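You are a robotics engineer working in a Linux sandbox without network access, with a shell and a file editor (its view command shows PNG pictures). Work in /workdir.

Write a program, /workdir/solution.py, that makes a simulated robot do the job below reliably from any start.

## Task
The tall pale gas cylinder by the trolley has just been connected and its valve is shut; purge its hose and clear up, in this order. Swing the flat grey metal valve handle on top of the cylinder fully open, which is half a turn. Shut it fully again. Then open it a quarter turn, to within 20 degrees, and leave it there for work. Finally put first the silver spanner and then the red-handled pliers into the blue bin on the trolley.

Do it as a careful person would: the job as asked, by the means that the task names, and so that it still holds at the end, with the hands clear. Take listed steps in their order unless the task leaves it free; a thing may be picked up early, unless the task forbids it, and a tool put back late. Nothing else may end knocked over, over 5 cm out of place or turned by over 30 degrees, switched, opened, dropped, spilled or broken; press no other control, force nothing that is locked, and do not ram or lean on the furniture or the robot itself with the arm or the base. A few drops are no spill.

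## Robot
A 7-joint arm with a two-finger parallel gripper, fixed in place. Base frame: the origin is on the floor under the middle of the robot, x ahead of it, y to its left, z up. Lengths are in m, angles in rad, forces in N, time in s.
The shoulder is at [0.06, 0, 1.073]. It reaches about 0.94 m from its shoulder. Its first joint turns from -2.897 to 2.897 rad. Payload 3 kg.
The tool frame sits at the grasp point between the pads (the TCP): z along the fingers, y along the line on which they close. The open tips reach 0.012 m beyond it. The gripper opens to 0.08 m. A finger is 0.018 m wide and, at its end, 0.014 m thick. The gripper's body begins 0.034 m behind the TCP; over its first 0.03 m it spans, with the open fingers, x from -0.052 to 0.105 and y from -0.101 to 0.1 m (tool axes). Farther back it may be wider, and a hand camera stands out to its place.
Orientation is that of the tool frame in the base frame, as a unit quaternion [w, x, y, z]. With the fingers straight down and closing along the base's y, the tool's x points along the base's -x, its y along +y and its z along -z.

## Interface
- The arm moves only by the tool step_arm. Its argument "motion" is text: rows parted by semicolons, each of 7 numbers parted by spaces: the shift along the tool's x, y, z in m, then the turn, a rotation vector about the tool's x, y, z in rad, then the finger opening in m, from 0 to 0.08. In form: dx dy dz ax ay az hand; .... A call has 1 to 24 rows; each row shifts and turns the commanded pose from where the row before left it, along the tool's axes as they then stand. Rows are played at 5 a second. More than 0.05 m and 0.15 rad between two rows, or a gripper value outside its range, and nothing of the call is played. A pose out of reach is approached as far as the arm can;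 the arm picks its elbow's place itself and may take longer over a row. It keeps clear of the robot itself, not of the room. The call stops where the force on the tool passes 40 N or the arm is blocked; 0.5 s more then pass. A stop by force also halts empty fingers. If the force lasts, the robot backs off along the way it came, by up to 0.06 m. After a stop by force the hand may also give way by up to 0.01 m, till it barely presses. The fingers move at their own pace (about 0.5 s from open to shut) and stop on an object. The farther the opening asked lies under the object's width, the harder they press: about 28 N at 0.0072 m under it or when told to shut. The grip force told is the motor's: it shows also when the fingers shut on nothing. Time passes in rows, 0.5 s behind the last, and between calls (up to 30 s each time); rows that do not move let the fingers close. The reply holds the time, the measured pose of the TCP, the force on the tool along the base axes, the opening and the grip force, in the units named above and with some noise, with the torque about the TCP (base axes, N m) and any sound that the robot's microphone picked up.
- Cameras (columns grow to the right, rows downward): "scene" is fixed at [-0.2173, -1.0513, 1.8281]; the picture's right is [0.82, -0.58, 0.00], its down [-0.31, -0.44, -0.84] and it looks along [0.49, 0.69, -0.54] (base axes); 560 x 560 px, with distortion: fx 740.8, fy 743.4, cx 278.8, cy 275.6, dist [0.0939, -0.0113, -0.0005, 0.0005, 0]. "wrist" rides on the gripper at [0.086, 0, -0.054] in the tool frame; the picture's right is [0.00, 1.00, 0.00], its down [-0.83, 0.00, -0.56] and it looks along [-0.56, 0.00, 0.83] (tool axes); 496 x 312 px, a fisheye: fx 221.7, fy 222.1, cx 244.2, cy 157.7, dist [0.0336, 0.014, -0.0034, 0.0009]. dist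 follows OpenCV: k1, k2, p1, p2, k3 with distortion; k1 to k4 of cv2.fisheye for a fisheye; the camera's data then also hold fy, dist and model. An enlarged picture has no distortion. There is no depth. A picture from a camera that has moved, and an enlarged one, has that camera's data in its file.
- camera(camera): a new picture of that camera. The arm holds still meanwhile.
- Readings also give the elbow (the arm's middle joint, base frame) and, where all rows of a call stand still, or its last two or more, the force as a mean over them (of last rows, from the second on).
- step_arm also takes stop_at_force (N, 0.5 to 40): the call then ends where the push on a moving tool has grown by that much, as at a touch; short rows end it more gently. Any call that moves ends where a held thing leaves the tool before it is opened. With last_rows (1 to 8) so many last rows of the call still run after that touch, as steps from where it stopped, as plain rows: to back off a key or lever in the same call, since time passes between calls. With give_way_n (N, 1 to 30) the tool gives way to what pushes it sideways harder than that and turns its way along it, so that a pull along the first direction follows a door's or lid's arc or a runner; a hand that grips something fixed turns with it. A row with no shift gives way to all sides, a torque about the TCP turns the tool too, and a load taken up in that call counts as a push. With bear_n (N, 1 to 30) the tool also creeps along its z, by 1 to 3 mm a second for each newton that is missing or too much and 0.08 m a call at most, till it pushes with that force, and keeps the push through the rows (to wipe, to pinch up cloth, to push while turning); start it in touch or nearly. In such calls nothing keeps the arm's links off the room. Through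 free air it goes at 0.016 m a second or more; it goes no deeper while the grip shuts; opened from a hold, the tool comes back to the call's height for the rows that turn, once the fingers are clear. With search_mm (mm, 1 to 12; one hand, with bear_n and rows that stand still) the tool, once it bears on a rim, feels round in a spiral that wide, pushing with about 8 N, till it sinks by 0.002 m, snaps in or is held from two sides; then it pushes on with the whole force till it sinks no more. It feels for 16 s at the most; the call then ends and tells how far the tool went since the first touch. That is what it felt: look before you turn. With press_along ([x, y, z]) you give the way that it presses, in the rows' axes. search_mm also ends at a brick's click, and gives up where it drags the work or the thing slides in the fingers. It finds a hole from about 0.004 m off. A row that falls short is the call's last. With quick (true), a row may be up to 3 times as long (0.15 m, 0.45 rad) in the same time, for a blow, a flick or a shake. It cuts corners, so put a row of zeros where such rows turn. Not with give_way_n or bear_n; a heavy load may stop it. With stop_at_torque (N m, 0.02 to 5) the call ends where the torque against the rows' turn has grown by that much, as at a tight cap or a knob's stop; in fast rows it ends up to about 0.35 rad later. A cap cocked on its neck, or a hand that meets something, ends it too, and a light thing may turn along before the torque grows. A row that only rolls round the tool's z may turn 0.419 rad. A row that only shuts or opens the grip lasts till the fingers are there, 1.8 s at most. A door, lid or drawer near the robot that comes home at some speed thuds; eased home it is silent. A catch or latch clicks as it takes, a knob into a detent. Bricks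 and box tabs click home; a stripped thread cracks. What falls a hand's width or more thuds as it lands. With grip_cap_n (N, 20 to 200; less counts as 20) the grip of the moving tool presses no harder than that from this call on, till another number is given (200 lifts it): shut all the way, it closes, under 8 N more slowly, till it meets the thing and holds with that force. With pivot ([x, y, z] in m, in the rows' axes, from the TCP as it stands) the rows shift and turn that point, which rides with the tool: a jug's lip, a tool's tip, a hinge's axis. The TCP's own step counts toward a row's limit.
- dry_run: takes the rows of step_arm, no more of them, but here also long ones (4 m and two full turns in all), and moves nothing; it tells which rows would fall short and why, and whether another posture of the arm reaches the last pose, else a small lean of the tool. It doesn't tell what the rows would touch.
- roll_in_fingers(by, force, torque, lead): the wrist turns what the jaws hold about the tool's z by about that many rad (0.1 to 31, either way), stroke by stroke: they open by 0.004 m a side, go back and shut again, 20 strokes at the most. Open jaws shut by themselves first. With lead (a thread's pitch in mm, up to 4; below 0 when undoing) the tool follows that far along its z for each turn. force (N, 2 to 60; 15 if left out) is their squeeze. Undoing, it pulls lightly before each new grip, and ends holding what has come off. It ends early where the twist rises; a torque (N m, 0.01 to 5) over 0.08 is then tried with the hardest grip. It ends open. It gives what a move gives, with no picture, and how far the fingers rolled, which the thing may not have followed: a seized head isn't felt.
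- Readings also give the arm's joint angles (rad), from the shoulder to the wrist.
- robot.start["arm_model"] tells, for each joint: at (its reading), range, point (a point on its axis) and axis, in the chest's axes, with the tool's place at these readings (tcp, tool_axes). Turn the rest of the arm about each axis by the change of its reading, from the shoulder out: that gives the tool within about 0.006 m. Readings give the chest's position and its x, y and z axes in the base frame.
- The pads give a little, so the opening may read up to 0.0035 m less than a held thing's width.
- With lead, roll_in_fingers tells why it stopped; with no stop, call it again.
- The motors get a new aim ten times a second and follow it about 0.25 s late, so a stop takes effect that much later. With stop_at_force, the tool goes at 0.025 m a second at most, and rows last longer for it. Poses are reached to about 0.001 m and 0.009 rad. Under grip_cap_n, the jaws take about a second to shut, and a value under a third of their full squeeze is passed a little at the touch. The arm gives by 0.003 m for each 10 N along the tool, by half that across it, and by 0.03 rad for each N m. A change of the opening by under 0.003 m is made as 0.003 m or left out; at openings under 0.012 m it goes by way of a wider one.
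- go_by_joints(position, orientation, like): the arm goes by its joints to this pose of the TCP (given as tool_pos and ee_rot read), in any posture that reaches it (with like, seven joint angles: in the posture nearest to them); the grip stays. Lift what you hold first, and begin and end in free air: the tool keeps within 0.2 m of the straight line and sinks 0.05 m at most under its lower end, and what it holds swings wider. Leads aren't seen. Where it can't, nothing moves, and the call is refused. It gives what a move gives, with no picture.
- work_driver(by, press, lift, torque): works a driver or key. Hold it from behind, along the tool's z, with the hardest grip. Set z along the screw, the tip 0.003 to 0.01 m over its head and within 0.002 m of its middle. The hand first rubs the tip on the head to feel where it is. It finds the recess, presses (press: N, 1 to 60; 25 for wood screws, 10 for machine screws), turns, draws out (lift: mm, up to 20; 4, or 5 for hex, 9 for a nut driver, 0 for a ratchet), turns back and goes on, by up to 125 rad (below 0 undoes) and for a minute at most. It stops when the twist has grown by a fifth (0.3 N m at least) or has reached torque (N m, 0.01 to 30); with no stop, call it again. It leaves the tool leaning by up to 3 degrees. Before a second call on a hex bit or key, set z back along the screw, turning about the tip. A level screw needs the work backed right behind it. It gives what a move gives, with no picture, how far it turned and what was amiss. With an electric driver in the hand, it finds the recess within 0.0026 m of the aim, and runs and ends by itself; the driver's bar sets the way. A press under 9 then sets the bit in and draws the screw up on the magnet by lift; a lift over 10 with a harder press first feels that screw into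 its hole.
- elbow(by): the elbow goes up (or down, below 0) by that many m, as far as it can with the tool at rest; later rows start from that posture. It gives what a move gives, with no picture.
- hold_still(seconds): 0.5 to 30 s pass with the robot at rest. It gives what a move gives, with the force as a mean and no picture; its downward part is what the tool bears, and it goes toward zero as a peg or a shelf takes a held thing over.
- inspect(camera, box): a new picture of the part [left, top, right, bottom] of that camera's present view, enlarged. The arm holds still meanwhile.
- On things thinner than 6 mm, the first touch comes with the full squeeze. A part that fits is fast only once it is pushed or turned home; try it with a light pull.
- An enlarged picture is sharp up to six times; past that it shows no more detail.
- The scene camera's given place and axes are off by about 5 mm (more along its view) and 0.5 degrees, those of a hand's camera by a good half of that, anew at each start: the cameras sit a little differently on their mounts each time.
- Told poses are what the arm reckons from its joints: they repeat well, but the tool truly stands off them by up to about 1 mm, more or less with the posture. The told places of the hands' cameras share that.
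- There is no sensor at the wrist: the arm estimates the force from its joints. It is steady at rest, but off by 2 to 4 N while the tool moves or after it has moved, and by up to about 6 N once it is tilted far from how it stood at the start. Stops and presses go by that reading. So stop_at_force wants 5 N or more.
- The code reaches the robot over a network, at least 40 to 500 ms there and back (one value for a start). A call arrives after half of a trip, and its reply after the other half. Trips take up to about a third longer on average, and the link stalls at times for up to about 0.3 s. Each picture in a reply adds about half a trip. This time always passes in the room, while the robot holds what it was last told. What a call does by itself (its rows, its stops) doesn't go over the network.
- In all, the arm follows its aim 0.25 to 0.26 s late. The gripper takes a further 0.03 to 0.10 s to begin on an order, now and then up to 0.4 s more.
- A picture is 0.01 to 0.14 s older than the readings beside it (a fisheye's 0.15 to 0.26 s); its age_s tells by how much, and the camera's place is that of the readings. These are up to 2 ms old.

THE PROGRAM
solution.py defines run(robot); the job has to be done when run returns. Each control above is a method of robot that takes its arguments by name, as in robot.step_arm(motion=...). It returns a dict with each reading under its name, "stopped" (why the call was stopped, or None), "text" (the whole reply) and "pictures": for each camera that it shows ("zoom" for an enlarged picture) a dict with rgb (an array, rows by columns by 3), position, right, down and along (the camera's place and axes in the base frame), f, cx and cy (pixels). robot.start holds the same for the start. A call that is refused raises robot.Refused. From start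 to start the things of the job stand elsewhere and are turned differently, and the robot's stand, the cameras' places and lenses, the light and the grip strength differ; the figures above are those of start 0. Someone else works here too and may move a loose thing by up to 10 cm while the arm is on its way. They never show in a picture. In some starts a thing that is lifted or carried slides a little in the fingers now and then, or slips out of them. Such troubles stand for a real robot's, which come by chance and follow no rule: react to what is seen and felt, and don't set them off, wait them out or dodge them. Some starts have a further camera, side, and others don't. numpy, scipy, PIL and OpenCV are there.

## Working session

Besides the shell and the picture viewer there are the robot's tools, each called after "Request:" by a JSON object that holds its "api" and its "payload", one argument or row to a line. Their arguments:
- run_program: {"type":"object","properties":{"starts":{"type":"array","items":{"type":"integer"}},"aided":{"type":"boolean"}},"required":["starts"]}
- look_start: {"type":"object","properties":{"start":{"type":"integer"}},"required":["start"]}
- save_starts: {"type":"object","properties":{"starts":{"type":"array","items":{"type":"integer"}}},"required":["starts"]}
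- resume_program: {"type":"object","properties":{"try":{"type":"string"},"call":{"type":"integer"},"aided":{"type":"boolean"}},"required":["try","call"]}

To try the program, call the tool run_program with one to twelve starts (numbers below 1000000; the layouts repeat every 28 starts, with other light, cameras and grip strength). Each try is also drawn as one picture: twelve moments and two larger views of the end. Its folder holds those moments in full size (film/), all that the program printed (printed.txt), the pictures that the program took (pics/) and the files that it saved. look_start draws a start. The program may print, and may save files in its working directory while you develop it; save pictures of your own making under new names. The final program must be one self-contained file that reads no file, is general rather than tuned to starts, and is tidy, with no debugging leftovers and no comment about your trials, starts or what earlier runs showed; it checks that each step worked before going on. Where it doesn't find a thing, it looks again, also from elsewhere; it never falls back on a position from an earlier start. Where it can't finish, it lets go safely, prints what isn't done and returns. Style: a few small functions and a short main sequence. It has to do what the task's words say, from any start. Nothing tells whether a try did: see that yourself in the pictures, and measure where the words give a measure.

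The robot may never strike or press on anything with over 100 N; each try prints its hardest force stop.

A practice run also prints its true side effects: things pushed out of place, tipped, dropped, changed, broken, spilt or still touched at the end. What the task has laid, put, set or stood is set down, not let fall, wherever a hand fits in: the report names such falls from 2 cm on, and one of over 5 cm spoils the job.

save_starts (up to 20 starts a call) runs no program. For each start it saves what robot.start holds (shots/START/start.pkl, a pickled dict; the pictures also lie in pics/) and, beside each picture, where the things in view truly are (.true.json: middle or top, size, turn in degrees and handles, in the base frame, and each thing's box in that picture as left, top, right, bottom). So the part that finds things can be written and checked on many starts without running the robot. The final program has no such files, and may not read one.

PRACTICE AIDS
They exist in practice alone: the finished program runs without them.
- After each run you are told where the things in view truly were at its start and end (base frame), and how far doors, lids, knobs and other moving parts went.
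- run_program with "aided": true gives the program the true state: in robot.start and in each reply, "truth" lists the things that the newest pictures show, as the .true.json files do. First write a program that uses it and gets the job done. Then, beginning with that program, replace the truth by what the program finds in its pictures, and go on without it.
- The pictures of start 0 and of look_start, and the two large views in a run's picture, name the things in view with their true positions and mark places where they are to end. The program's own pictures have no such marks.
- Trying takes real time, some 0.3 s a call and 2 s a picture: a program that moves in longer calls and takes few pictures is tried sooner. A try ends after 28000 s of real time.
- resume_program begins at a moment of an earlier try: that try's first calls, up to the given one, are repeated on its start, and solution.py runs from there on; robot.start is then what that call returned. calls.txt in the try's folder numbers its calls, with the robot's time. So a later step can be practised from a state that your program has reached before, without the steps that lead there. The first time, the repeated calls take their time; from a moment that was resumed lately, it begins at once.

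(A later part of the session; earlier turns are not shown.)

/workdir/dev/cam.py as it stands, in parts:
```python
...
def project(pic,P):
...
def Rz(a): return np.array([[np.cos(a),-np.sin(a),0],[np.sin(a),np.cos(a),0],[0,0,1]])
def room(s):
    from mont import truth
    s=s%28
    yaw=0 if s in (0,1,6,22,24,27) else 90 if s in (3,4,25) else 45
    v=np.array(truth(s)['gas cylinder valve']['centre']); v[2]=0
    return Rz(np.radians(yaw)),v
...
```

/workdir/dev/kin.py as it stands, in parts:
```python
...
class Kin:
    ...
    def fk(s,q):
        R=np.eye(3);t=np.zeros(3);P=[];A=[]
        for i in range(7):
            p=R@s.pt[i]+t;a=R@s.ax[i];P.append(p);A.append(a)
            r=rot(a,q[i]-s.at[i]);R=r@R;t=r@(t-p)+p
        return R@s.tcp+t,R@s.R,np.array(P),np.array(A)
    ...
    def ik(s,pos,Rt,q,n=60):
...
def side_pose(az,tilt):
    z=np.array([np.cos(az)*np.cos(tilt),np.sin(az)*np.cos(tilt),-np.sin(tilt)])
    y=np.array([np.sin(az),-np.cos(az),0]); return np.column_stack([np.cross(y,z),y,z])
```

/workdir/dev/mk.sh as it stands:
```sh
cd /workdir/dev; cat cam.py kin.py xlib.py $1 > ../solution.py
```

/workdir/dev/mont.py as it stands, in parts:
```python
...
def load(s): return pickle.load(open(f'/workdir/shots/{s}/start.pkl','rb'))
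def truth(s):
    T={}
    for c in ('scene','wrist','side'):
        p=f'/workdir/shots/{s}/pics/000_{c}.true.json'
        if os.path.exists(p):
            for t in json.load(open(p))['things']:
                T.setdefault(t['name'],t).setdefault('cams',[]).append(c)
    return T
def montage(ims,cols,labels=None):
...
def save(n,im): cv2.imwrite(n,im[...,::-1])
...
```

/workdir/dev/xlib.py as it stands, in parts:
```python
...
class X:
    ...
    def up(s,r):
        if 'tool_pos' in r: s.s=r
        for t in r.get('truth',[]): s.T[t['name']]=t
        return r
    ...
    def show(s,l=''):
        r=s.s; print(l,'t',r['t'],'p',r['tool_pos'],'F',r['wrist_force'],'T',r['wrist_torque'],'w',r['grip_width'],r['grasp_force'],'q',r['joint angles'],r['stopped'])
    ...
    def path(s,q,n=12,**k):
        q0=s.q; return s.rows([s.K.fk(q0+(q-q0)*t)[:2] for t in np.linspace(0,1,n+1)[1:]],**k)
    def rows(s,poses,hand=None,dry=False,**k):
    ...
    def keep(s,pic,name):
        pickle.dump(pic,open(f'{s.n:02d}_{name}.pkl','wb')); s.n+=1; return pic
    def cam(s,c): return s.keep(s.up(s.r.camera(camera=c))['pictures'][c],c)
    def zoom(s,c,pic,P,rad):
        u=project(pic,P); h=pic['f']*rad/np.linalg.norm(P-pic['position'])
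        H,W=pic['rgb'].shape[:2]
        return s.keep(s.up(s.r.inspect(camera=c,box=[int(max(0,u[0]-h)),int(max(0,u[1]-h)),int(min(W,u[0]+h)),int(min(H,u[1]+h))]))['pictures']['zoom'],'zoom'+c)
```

Request:
{"api": "run_program", "payload": {
  "starts": [5],
  "aided": true
}}

```text
start 5: the program ran to its end; ended at 30 s after 34 calls; force stops 0; side effects: gas valve is still touched; picture: runs/004_start5/film.png
truly, at the start (base frame, m): gas cylinder valve middle [0.703, -0.42, 1.391], turned to 0.0 degrees (shut 0.0, open 180.0); spanner middle [0.43, 0.088, 0.853], turned -130.0 degrees; parts bin middle [0.429, 0.401, 0.911], turned -76.0 degrees; pliers middle [0.622, 0.169, 0.857], turned 121.0 degrees
truly, at the end (base frame, m): gas cylinder valve middle [0.703, -0.42, 1.391], turned to 35.2 degrees (shut 0.0, open 180.0); spanner middle [0.43, 0.088, 0.853], turned -130.0 degrees; parts bin middle [0.429, 0.401, 0.911], turned -76.0 degrees; pliers middle [0.622, 0.169, 0.857], turned 121.0 degrees
truly, parts that move: gas cylinder valve turns from 0 (shut) to 180 (open) degrees: 0 at the start, 0 to 35.6 on the way, 35.2 at the end
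, 0.15, -2.505] None
-3 t 21.3 p [0.6971, -0.4185, 1.3928] F [0.9, -6.9, 2.8] T [0.11, 0.03, 0.62] w 0.0713 25.5 q [1.796, -0.318, -2.311, 1.496, -0.93, 0.162, -2.424] None
-6 t 22.1 p [0.6971, -0.4181, 1.3927] F [-5.2, -3.0, 0.3] T [0.21, 0.03, 0.43] w 0.0704 23.6 q [1.866, -0.291, -2.391, 1.482, -1.031, 0.202, -2.276] None
0 t 23.0 p [0.6965, -0.4183, 1.3927] F [-1.2, -5.2, -0.3] T [0.06, -0.03, -0.05] w 0.0704 23.7 q [1.759, -0.332, -2.264, 1.503, -0.894, 0.148, -2.484] None
5 t 23.8 p [0.6963, -0.4187, 1.3925] F [-3.8, -5.2, 0.6] T [0.15, 0.24, 0.26] w 0.0704 23.6 q [1.635, -0.403, -2.086, 1.515, -0.791, 0.138, -2.691] None
10 t 24.7 p [0.6961, -0.4193, 1.3924] F [-4.2, -3.8, 0.8] T [0.17, 0.15, 0.14] w 0.0704 23.7 q [1.545, -0.497, -1.929, 1.515, -0.749, 0.15, -2.852] None
15 t 25.5 p [0.696, -0.4198, 1.3922] F [-3.2, -4.9, -0.6] T [0.3, 0.07, 0.15] w 0.0704 23.2 q [1.492, -0.599, -1.801, 1.511, -0.688, 0.187, -3.035] None
20 t 26.3 p [0.6959, -0.4201, 1.3919] F [-3.3, -5.1, -1.6] T [0.21, 0.07, 0.05] w 0.0704 23.5 q [1.466, -0.714, -1.688, 1.497, -0.681, 0.237, -3.171] None
25 t 27.1 p [0.6959, -0.4206, 1.3918] F [-0.2, -5.5, -1.1] T [0.31, -0.03, -0.01] w 0.0704 23.6 q [1.459, -0.822, -1.593, 1.475, -0.668, 0.312, -3.306] None
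30 t 27.9 p [0.696, -0.4211, 1.3916] F [-2.1, -4.1, -2.6] T [0.13, -0.02, -0.19] w 0.0704 23.6 q [1.47, -0.918, -1.515, 1.443, -0.649, 0.398, -3.431] None
t: 27.9
tool_pos: [0.696, -0.4211, 1.3916]
ee_rot: [0.019, 0.793, -0.021, 0.609]
wrist_force: [-2.1, -4.1, -2.6]
wrist_torque: [0.13, -0.02, -0.19]
grip_width: 0.0704
grasp_force: 23.6
joint angles: [1.47, -0.918, -1.515, 1.443, -0.649, 0.398, -3.431]
elbow: [0.1171, -0.2549, 1.2691]
joints allow a turn about the tool's z of: [6.283, -0.349]
chest position: [0.0002, -0.0003, 1.073]
chest axes: [[1.0, 0.0, -0.0001], [0.0, 1.0, 0.0002], [0.0001, -0.0002, 1.0]]
open t 29.3 p [0.6965, -0.4202, 1.3933] F [-0.1, -1.5, -0.9] T [0.08, 0.01, 0.16] w 0.0801 0.2 q [1.473, -0.92, -1.513, 1.442, -0.648, 0.398, -3.43] None
{'name': 'gas cylinder valve', 'centre': [0.703, -0.42, 1.391], 'handles': [[0.703, -0.42, 1.392]], 'moves': 'turns', 'axis': [0.0, 0.0, 1.0], 'pivot': [0.703, -0.42, 1.39], 'now': 35.6, 'shut_open': [0.0, 180.0]}
out t 30.4 p [0.685, -0.4144, 1.399] F [-2.3, -5.6, -4.6] T [0.43, 0.13, 0.01] w 0.0801 0.1 q [1.422, -0.915, -1.48, 1.489, -0.649, 0.387, -3.419] stopped in row 2: the arm was blocked (forearm on something outside); the commanded pose is now the measured one
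```

```bash
cd /workdir/runs/004_start5; ls . film pics | head -70 | tr '\n' ' '; head -16 printed.txt | cut -c1-900; cat > /workdir/dev/pk.py <<'E'
import sys,glob,pickle; sys.path.insert(0,'/workdir/dev')
from mont import *
fs=sorted(glob.glob(sys.argv[1]+'/*.pkl'))
if len(sys.argv)>3: fs=[fs[int(i)] for i in sys.argv[3].split(',')]
ims=[pickle.load(open(f,'rb'))['rgb'] for f in fs]
ims=[cv2.resize(i,None,fx=500/max(i.shape),fy=500/max(i.shape),interpolation=cv2.INTER_AREA) for i in ims]
save('/workdir/dev/m.png',montage(ims,int(sys.argv[2]),[f.split('/')[-1][:-4] for f in fs]))
E
python3 /workdir/dev/pk.py . 4 0,1,2,3,5,7,9,10,11,12,13,14
```

```text
.: 00_wrist.pkl 01_zoomwrist.pkl 02_wrist.pkl 03_zoomwrist.pkl 04_wrist.pkl 05_zoomwrist.pkl 06_scene.pkl 07_zoomscene.pkl 08_side.pkl 09_zoomside.pkl 10_zoomside.pkl 11_wrist.pkl 12_wrist.pkl 13_zoomside.pkl 14_wrist.pkl calls.txt film film.png pics printed.txt solution.py  film: 00_0s.png 01_8s.png 02_8s.png 03_14s.png 04_14s.png 05_15s.png 06_15s.png 07_20s.png 08_20s.png 09_26s.png 10_26s.png 11_30s.png  pics: 000_scene.json 000_scene.png 000_side.json 000_side.png 000_wrist.json 000_wrist.png 006_wrist.json 006_wrist.png 007_zoom.json 007_zoom.png 010_wrist.json 010_wrist.png 011_zoom.json 011_zoom.png 013_wrist.json 013_wrist.png 014_zoom.json 014_zoom.png 015_scene.json 015_scene.png 016_zoom.json 016_zoom.png 017_side.json 017_side.png 018_zoom.json 018_zoom.png 019_zoom.json 019_zoom.png 021_wrist.json 021_wrist.png 023_wrist.json 023_wrist.png /workdir/runs/004_start5 True
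[-0.5786 -0.295   0.      1.044   0.      2.395  -1.5   ]
a t 3.0 p [0.2912, -0.1506, 1.5291] F [-0.1, -2.0, 0.2] T [0.12, 0.0, 0.1] w 0.0801 0.0 q [0.044, -0.328, -0.34, 1.04, -0.157, 2.407, -1.323] None
b t 8.5 p [0.2905, -0.1507, 1.5294] F [-0.5, -2.4, -0.5] T [0.21, 0.07, -0.05] w 0.0801 0.0 q [0.456, -0.393, -0.508, 1.03, -0.297, 2.438, -2.805] None
[ 0.4512 -0.2556  1.4546]
{'stopped': None, 'text': 'every row is in reach', 'every row is in reach': '', 'truth': [{'name': 'gas cylinder valve', 'centre': [0.703, -0.42, 1.391], 'handles': [[0.703, -0.42, 1.392]], 'moves': 'turns', 'axis': [0.0, 0.0, 1.0], 'pivot': [0.703, -0.42, 1.39], 'now': 0.0, 'shut_open': [0.0, 180.0]}, {'name': 'spanner', 'centre': [0.43, 0.088, 0.853], 'size': [0.174, 0.03, 0.009], 'yaw': -130.0, 'tilt': 1, 'foot_top_z': [0.847, 0.858], 'handles': [[0.429, 0.088, 0.853]]}, {'name': 'parts bin', 'centre': [0.429, 0.401, 0.911], 'size': [0.15, 0.235, 0.125], 'yaw': -76.0, 'tilt': 0, 'foot_top_z': [0.849, 0.974], 'handles': [[0.318, 0.374, 0.914]]}, {'name': 'pliers', 'centre': [0.622, 0.169, 0.857], 'size': [0.173, 0.04, 0.016], 'yaw': 121.0, 'tilt': 1, 'foot_top_z': [0.847, 0.866], 'handles': [[0.636, 0.131, 0.856]]}], 'pictures': {}}
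c t 11.6 p [0.4508, -0.2553, 1.4553] F [-1.6, -0.3, 0.0] T [-0.05, 0.0, 0.26] w 0.0801 0.0 q [0.374, -0.77, -0.527, 1.95, -0.735, 1.105, -2.669] None
{'position': array([ 0.4657, -0.2643,  1.5546]), 'right': array([-0.5454, -0.8382, -0.0016]), 'down': array([-0.8134,  0.5297, -0.2407]), 'along': array([ 0.2026, -0.13  , -0.9706]), 'f': 668.8, 'cx': 246.7, 'cy': 728.9, 'age_s': 0.198, 'rgb': (496, 496, 3)}
d t 13.6 p [0.6054, -0.3562, 1.4527] F [-0.9, -1.7, -0.6] T [0.01, -0.06, 0.27] w 0.0801 0.1 q [0.567, -0.293, -1.059, 1.799, -0.822, 0.225, -2.552] None
t: 13.6
tool_pos: [0.6054, -0.3562, 1.4527]
ee_rot: [0.172, 0.762, -0.226, 0.582]
wrist_force: [-0.9, -1.7, -0.6]
wrist_torque: [0.01, -0.06, 0.27]
grip_width: 0.0801
grasp_force: 0.1
```

View /workdir/dev/m.png

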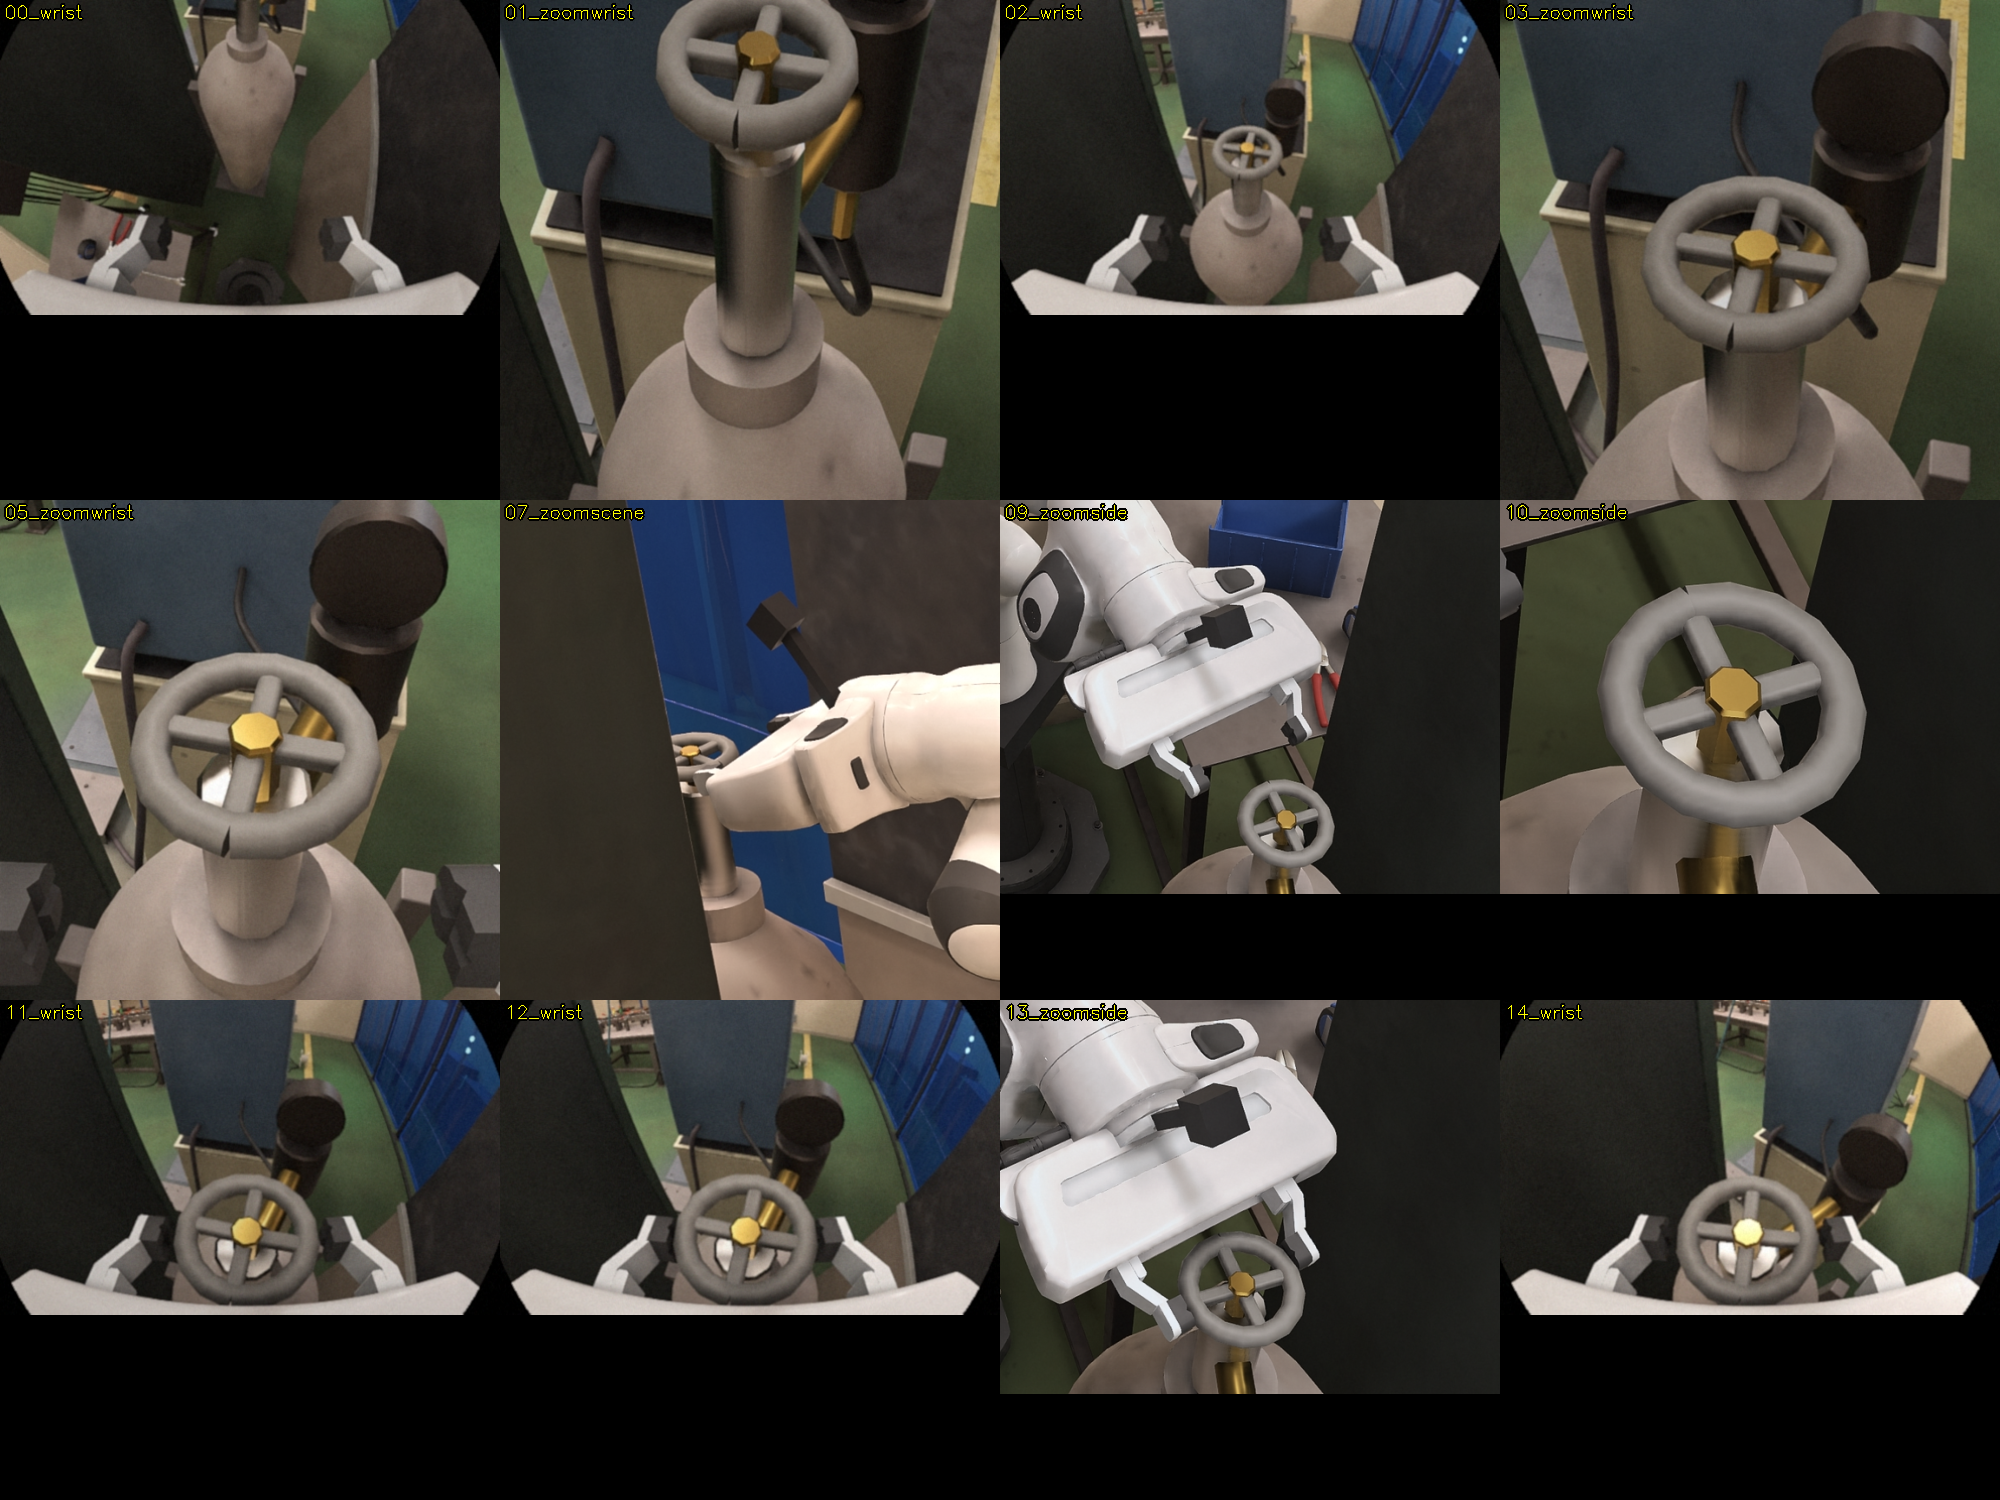

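```bash
cd /workdir; grep -E '^\S+ t ' runs/004_start5/printed.txt | sed 's/ t .* q / /' | head -9; cut -c1-150 runs/004_start5/calls.txt | head -12; cat > /tmp/a.py <<'E'
import sys; sys.path.insert(0,'dev')
from mont import *; from cam import *; from kin import *
np.set_printoptions(precision=3,suppress=True,linewidth=200)
d=load(5);K=Kin(d);v=np.array([.703,-.42,1.391]);az=np.arctan2(v[1],v[0]-.06)
def follow(q,q1):
    q=np.array(q,float);q0=q.copy()
    for t in np.linspace(0,1,60): q,_=K.ik(*K.fk(q0+(q1-q0)*t)[:2],q)
    return q
def fpose(q,p1,R1):
    p,R=K.fk(q)[:2];w=Rot.from_matrix(R.T@R1).as_rotvec()
    for t in np.linspace(0,1,60): q,_=K.ik(p+(p1-p)*t,R@Rot.from_rotvec(w*t).as_matrix(),q)
    return q
q=np.array(d['joint angles']);a=q.copy();a[[0,2,4,6]]=az,0,0,-1.5
print(follow(q,a)); a[6]=-3.14
print(follow([0.044, -0.328, -0.34, 1.04, -0.157, 2.407, -1.323],a))
print(follow([0.456, -0.393, -0.508, 1.03, -0.297, 2.438, -2.805],np.array([az,-.6,0,2.0,0,.9,-3.14])))
R=side_pose(az,np.radians(15))
print(fpose([0.374, -0.77, -0.527, 1.95, -0.735, 1.105, -2.669],v-.12*R[:,2]+[0,0,.03],R))
print(fpose([0.567, -0.293, -1.059, 1.799, -0.822, 0.225, -2.552],v-.06*R[:,2],R))
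R=side_pose(az+np.radians(30),np.radians(15))
print(fpose([1.759, -0.332, -2.264, 1.503, -0.894, 0.148, -2.484],v-.006*R[:,2],R))
Rr,vv=room(5); print((K.fk([1.422, -0.915, -1.48, 1.489, -0.649, 0.387, -3.419])[2]-vv)@Rr)
E
python3 /tmp/a.py
```

```text
a [0.044, -0.328, -0.34, 1.04, -0.157, 2.407, -1.323] None
b [0.456, -0.393, -0.508, 1.03, -0.297, 2.438, -2.805] None
c [0.374, -0.77, -0.527, 1.95, -0.735, 1.105, -2.669] None
d [0.567, -0.293, -1.059, 1.799, -0.822, 0.225, -2.552] None
e [1.339, -0.131, -1.913, 1.735, -0.55, 0.063, -2.71] None
in [1.751, -0.335, -2.25, 1.503, -0.878, 0.148, -2.506] None
shut [1.752, -0.335, -2.251, 1.503, -0.88, 0.15, -2.505] None
-3 [1.796, -0.318, -2.311, 1.496, -0.93, 0.162, -2.424] None
-6 [1.866, -0.291, -2.391, 1.482, -1.031, 0.202, -2.276] None
1 3.0 s step_arm
2 8.5 s step_arm
3 8.6 s dry_run
4 11.6 s step_arm
5 11.7 s camera
6 11.8 s inspect
7 13.6 s step_arm
8 13.7 s camera
9 13.8 s inspect
10 15.1 s step_arm
11 15.2 s camera
12 15.3 s inspect
[ 0.036 -0.326 -0.335  1.039 -0.157  2.409 -1.321]
[ 0.456 -0.39  -0.512  1.025 -0.291  2.441 -2.81 ]
[ 0.375 -0.771 -0.527  1.954 -0.742  1.103 -2.661]
[ 0.568 -0.291 -1.063  1.799 -0.836  0.217 -2.538]
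[ 1.323 -0.14  -1.895  1.732 -0.603  0.065 -2.667]
[ 1.475 -0.928 -1.508  1.439 -0.667  0.405 -3.419]
[[-0.158  0.752  1.073]
 [-0.158  0.752  1.073]
 [-0.359  0.603  1.266]
 [-0.306  0.539  1.272]
 [-0.14   0.197  1.368]
 [-0.14   0.197  1.368]
 [-0.074  0.088  1.423]]
```

View /workdir/runs/004_start5/film.png

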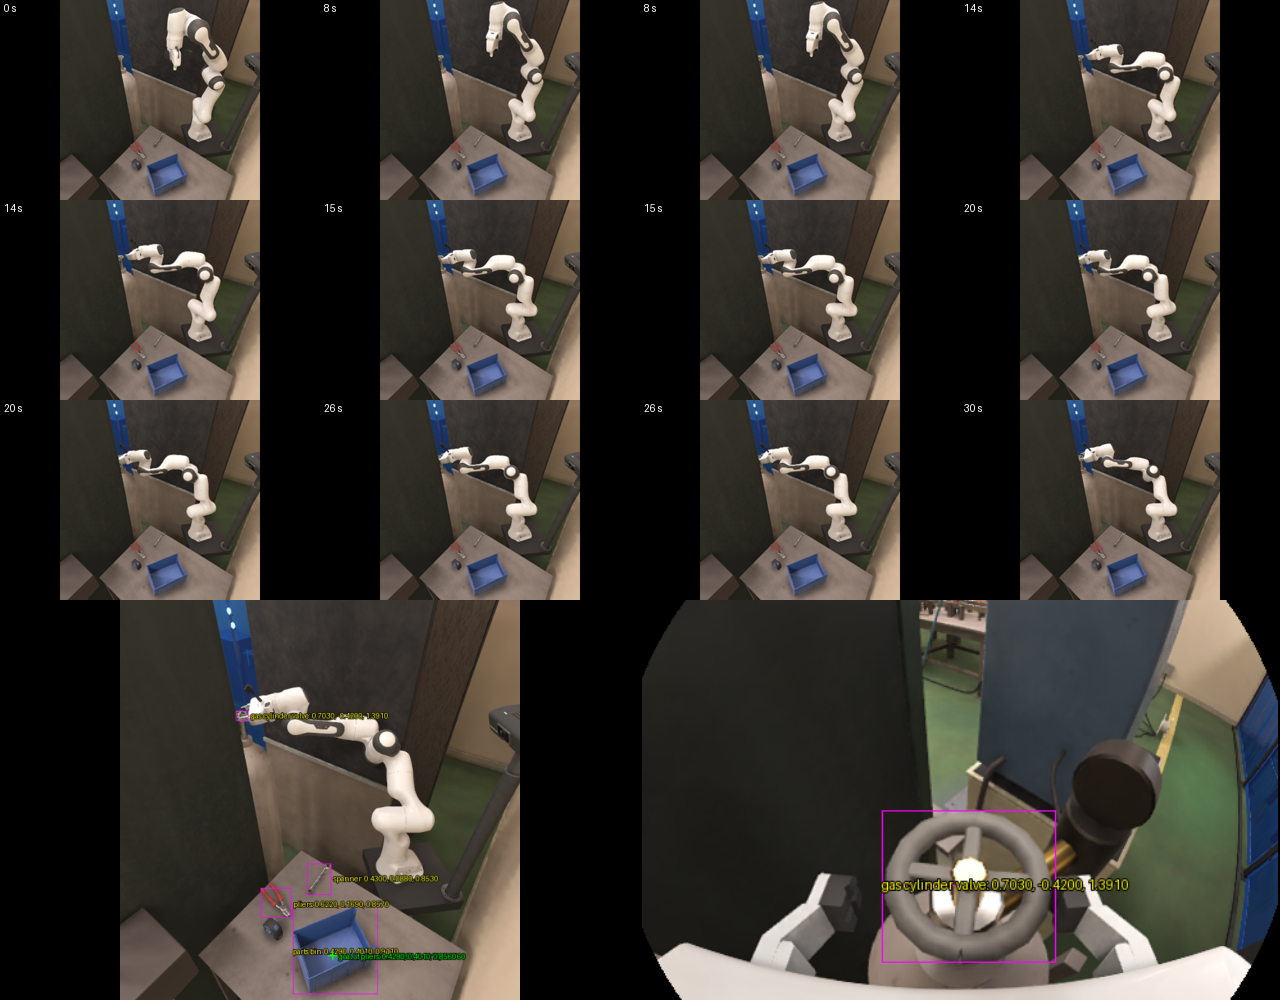

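```bash
cd /workdir; cat > dev/x2.py <<'E'
def down(yaw,pitch=0):
    # tool x along yaw; pitch>0 swings the fingers toward +x (camera rises)
    x=np.array([np.cos(yaw),np.sin(yaw),0]); z=np.array([0,0,-1.])
    x,z=x*np.cos(pitch)-z*np.sin(pitch),z*np.cos(pitch)+x*np.sin(pitch)
    return np.column_stack([x,np.cross(z,x),z])
UP=np.array([0,0,1.])
def run(robot):
    x=X(robot); T=dict(x.T)
    pic=robot.start['pictures']['wrist']
    for n,r in (('spanner',.12),('pliers',.12),('parts bin',.18)): x.zoom('wrist',pic,np.array(T[n]['centre']),r)
    b=np.array(T['parts bin']['centre'])
    for c in ('scene','side'): x.zoom(c,robot.start['pictures'][c],b,.18)
    # hand portraits
    side=robot.start['pictures']['side']
    p=np.array([.38,.2,1.3]); d=p-side['position']; d/=np.linalg.norm(d)
    R=down(np.pi); x.rows([(p,R)]); x.show('p')
    xx=np.cross(d,UP); xx/=-np.linalg.norm(xx)*np.sign(xx[0])
    for y in (-d,):
        R=np.column_stack([xx,y,np.cross(xx,y)])
        x.rows([(p,R)]); x.show('p'); z=x.zoom('side',side,p-.06*R[:,2],.14); z['tool']=(x.p,x.R); x.n-=1; x.keep(z,'zoomside')
    x.rows([(p,down(np.pi))]); z=x.zoom('side',side,p+.06*UP,.14); z['tool']=(x.p,x.R); x.n-=1; x.keep(z,'zoomside')
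    z=x.zoom('scene',robot.start['pictures']['scene'],p+.06*UP,.14); z['tool']=(x.p,x.R); x.n-=1; x.keep(z,'zoomscene')
    for n in ('spanner','pliers'):
        c=np.array(T[n]['centre']); x.rows([(c+[0.02,0,.2],down(np.pi))]); pic=x.cam('wrist'); x.zoom('wrist',pic,c,.11)
    x.rows([(b+[0,0,.25],down(np.pi))]); x.cam('wrist')
E
sh dev/mk.sh x2.py
```

```text
(no output)
```

Request:
{"api": "run_program", "payload": {
  "starts": [7],
  "aided": true
}}

```text
start 7: the program ran to its end; ended at 16 s after 19 calls; force stops 0; side effects: none; picture: runs/005_start7/film.png
truly, at the start (base frame, m): gas cylinder valve middle [0.632, -0.42, 1.391], turned to 0.0 degrees (shut 0.0, open 180.0); spanner middle [0.406, 0.131, 0.853], turned -80.0 degrees; parts bin middle [0.306, 0.457, 0.911], turned 14.0 degrees; pliers middle [0.484, 0.231, 0.857], turned 156.0 degrees
truly, at the end (base frame, m): gas cylinder valve middle [0.632, -0.42, 1.391], turned to 0.0 degrees (shut 0.0, open 180.0); spanner middle [0.406, 0.131, 0.853], turned -80.0 degrees; parts bin middle [0.306, 0.457, 0.911], turned 14.0 degrees; pliers middle [0.484, 0.231, 0.857], turned 156.0 degrees; tape measure middle [0.615, 0.29, 0.882], turned 135.0 degrees
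truly, parts that move: gas cylinder valve turns from 0 (shut) to 180 (open) degrees: 0 at the start, 0 to 0 on the way, 0 at the end
p t 3.1 p [0.3791, 0.1999, 1.2996] F [-1.3, -0.4, -0.3] T [-0.06, -0.11, -0.04] w 0.08 0.0 q [0.319, -0.529, 0.166, 1.993, 0.082, 1.672, 0.469] None
p t 5.6 p [0.38, 0.2001, 1.2997] F [2.1, -1.0, -1.8] T [0.36, 0.12, 0.2] w 0.08 0.1 q [0.476, -0.744, -0.243, 2.384, 0.833, 1.333, 0.058] None
```

```bash
cd /workdir; python3 dev/pk.py $(ls -d runs/* | tail -1) 4 0,1,2,3,4,5,6,7,8,9,11,12
```

```text
(no output)
```

View /workdir/dev/m.png

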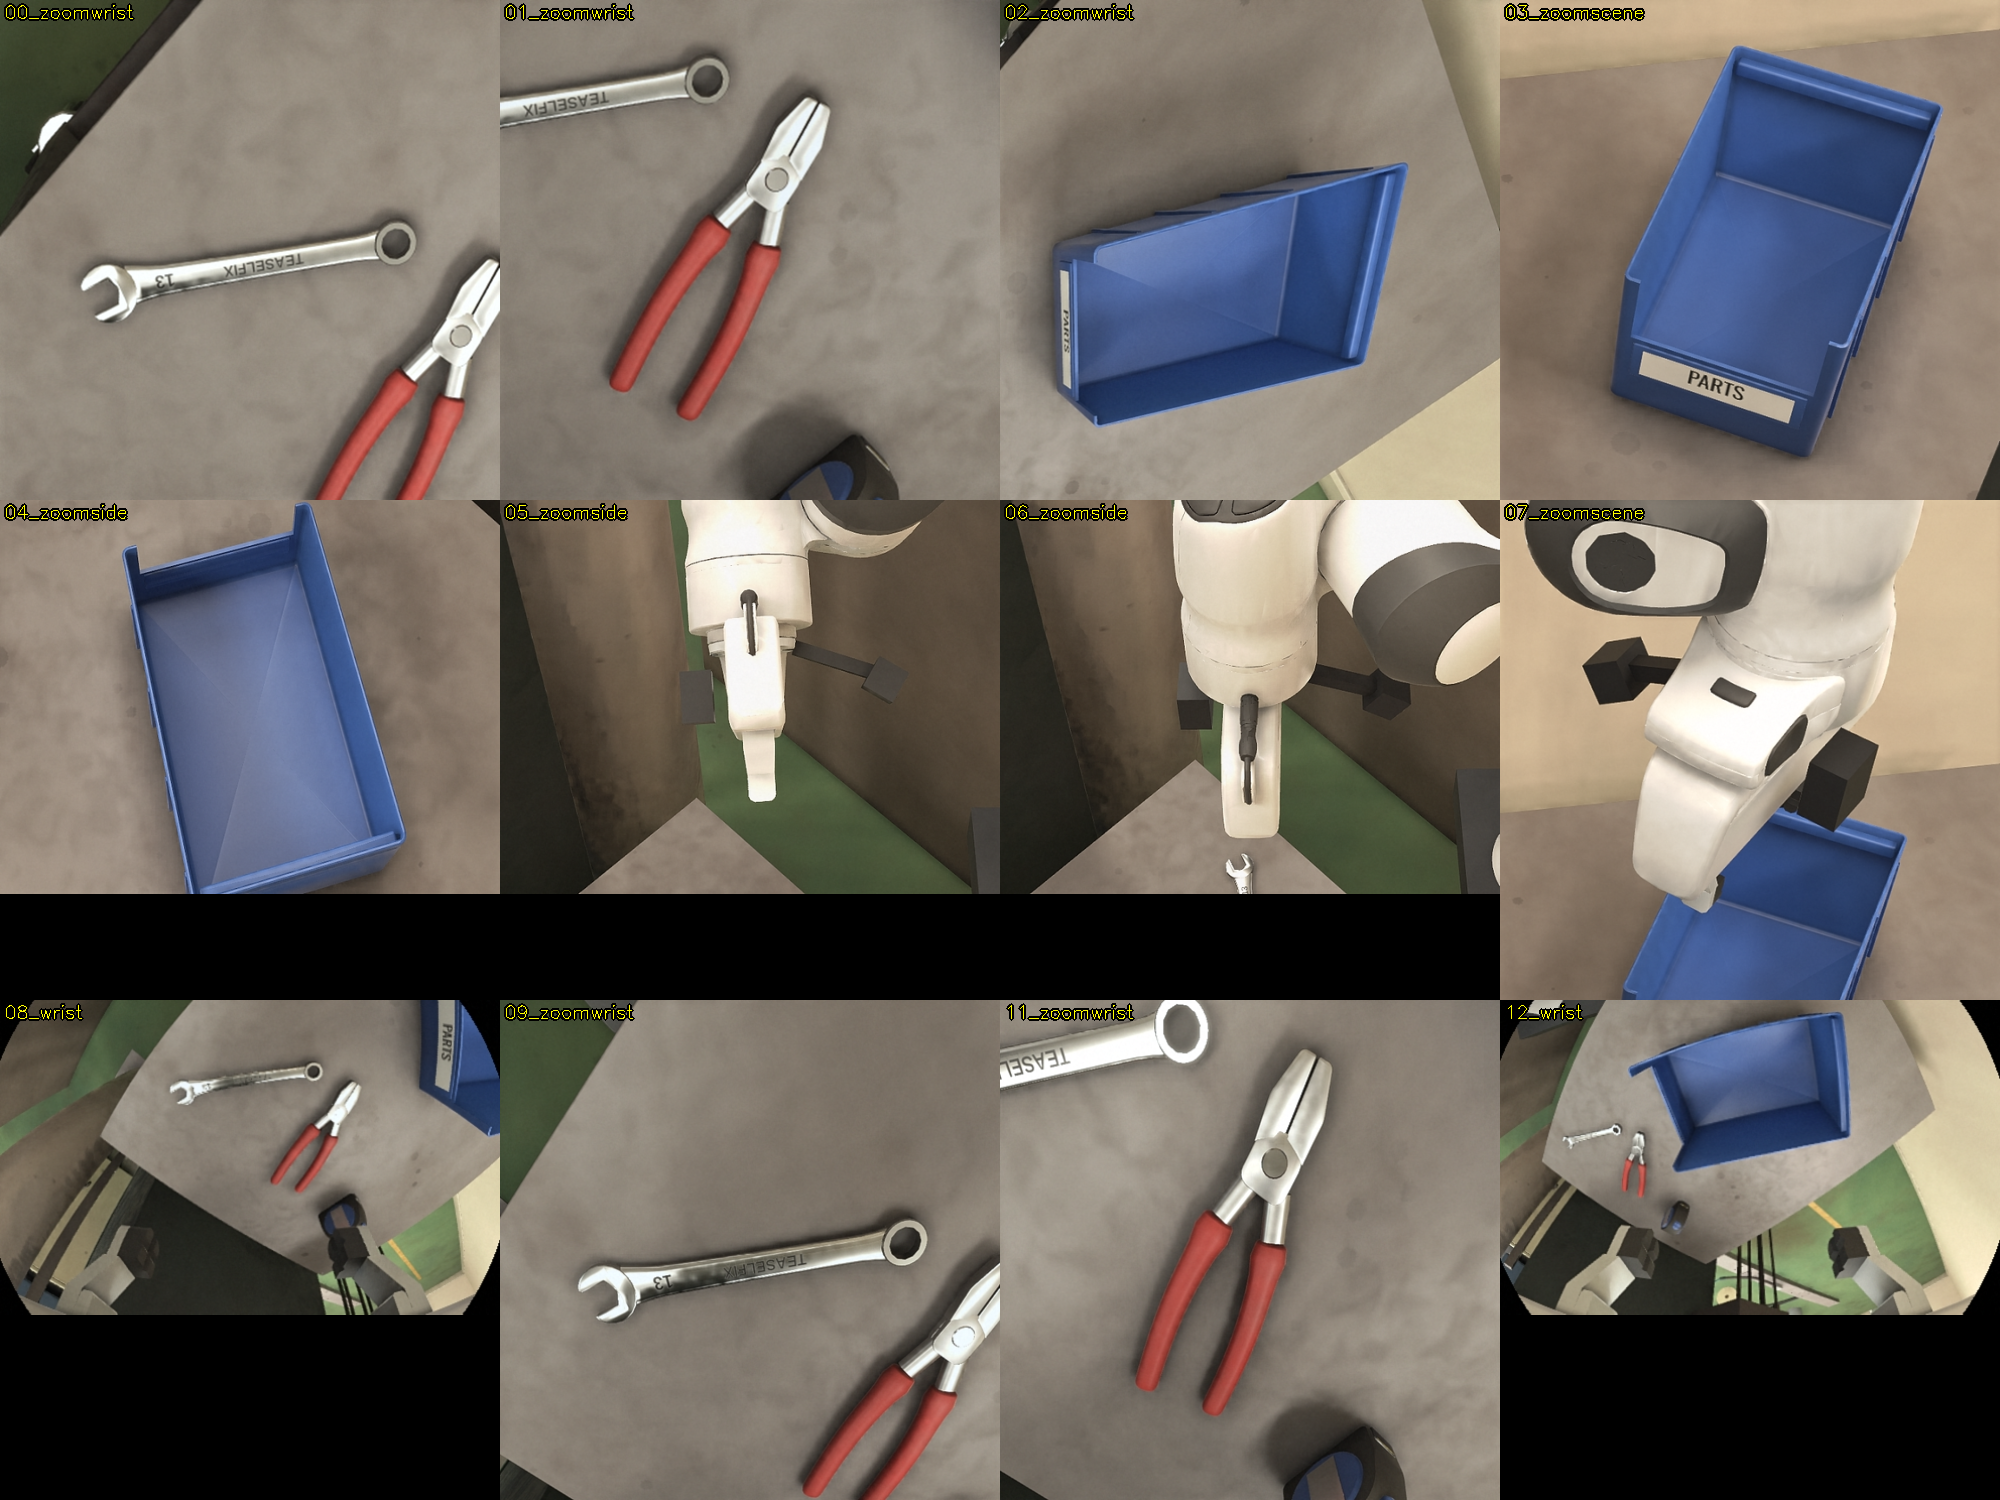

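```bash
cd /workdir; cat > /tmp/a.py <<'E'
import sys; sys.path.insert(0,'dev')
from mont import *; from cam import *; from kin import *
import glob
L=lambda i: pickle.load(open(glob.glob(f'runs/005_start7/{i:02d}_*.pkl')[0],'rb'))
def plane(pic,o,a,b,ra,rb,res=.0004):
    A,B=np.meshgrid(np.arange(*ra,res),np.arange(*rb,res))
    uv=project(pic,o+A[...,None]*a+B[...,None]*b).astype(np.float32)
    im=cv2.remap(pic['rgb'],uv[...,0],uv[...,1],cv2.INTER_LINEAR)
    for x in np.arange(np.ceil(ra[0]/.02)*.02,ra[1]-.001,.02):
        i=int(round((x-ra[0])/res)); im[::4,i]=(0,255,0); cv2.putText(im,'%d'%round(x*1000),(i,10),0,.35,(255,255,0))
    for y in np.arange(np.ceil(rb[0]/.02)*.02,rb[1]-.001,.02):
        i=int(round((y-rb[0])/res)); im[i,::4]=(0,255,0); cv2.putText(im,'%d'%round(y*1000),(0,i),0,.35,(255,255,0))
    return im
p=L(5);o,R=p['tool'];ims=[plane(p,o,R[:,0],R[:,2],(-.1,.14),(-.16,.03))]
T=truth(7)
b=np.array(T['parts bin']['centre']);b[2]=.849;R=Rz(np.radians(14))
ims.append(plane(L(3),b-R[:,1]*.1175,R[:,0],-R[:,2],(-.12,.12),(-.16,.03)))
ims.append(plane(L(2),b+[0,0,.125],R[:,1],R[:,0],(-.13,.13),(-.095,.095)))
for i,n in ((9,'spanner'),(11,'pliers')):
    R=Rz(np.radians(T[n]['yaw'])); ims.append(plane(L(i),np.array(T[n]['centre']),R[:,0],-R[:,1],(-.12,.12),(-.05,.05)))
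save('dev/m.png',montage(ims,3)[:730])
E
python3 /tmp/a.py
```

```text
(no output)
```

View /workdir/dev/m.png

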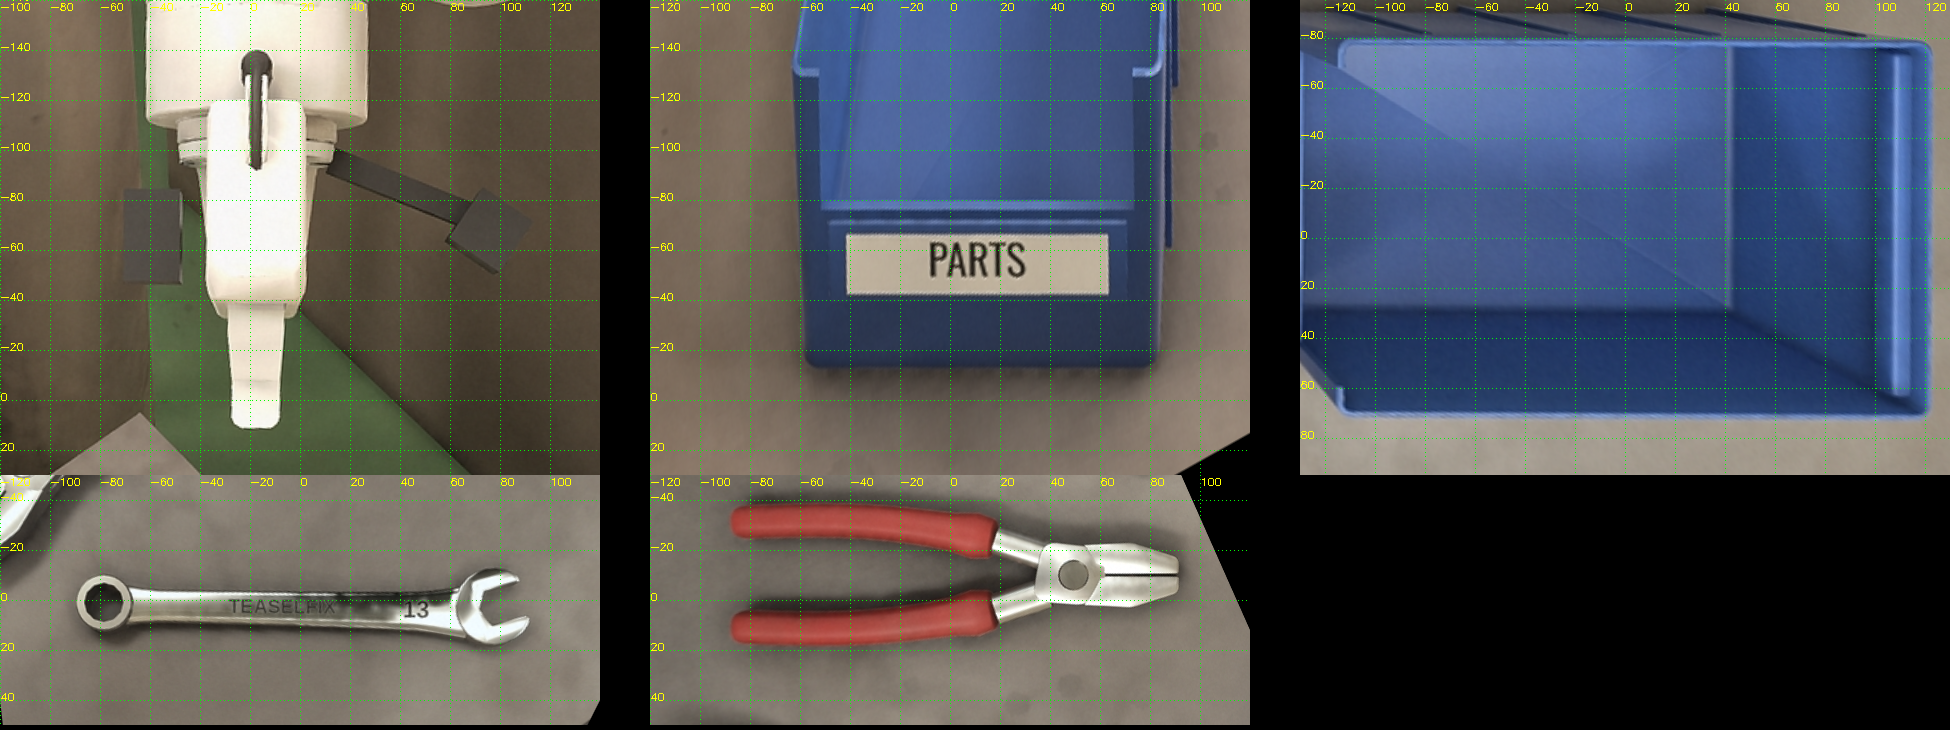

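```bash
cd /workdir; head -6 dev/x2.py > dev/x3.py; cat >> dev/x3.py <<'E'
def run(robot):
    x=X(robot); T=dict(x.T)
    b=np.array(T['parts bin']['centre']); b[2]=.849; byaw=np.radians(T['parts bin']['yaw'])+np.pi/2
    side=robot.start['pictures']['side']
    for n,off,pitch in (('spanner',(0,0,0),0),('pliers',(-.055,.010,0),np.radians(40))):
        yaw=np.radians(T[n]['yaw']); c=np.array(T[n]['centre'])+Rz(yaw)@off; c[2]=.849+.012*np.cos(pitch)+.009*np.sin(pitch)+.001
        R=down(yaw,pitch)
        x.rows([(np.r_[x.cp[:2],1.15],down(np.pi)),(c+.2*UP,R),(c+.012*UP,R)],hand=.075 if n=='pliers' else .04); x.show('above')
        x.rows([(c-.004*UP,R)],stop_at_force=6); x.show('touch'); print(c)
        c=x.p+.001*UP
        x.rows([(c,R)]); x.rows([(c,R)]*3,hand=0); x.show('shut'); x.cam('wrist')
        x.rows([(c+.03*UP,R)]);x.rows([(c+.2*UP,R)]); x.up(robot.hold_still(seconds=1)); x.show('lift'); x.cam('wrist'); print(x.T[n])
        y2=byaw if n=='pliers' else byaw+np.pi
        R=down(y2); p=b+R[:,0]*(-.055 if n=='pliers' else 0)
        x.rows([(c+.27*UP,R),(p+.27*UP,R),(p+.13*UP,R)]); x.show('over')
        x.rows([(p+.085*UP,R)],stop_at_force=6); x.show('touch'); x.cam('wrist'); print(x.T[n]); x.zoom('side',side,b+.1*UP,.2)
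        r=x.rows([(x.cp,x.cR)]*3,hand=.075 if n=='pliers' else .04); print(r['text'][-300:]); x.cam('wrist')
        x.rows([(p+.27*UP,R)])
E
sh dev/mk.sh x3.py
```

```text
(no output)
```

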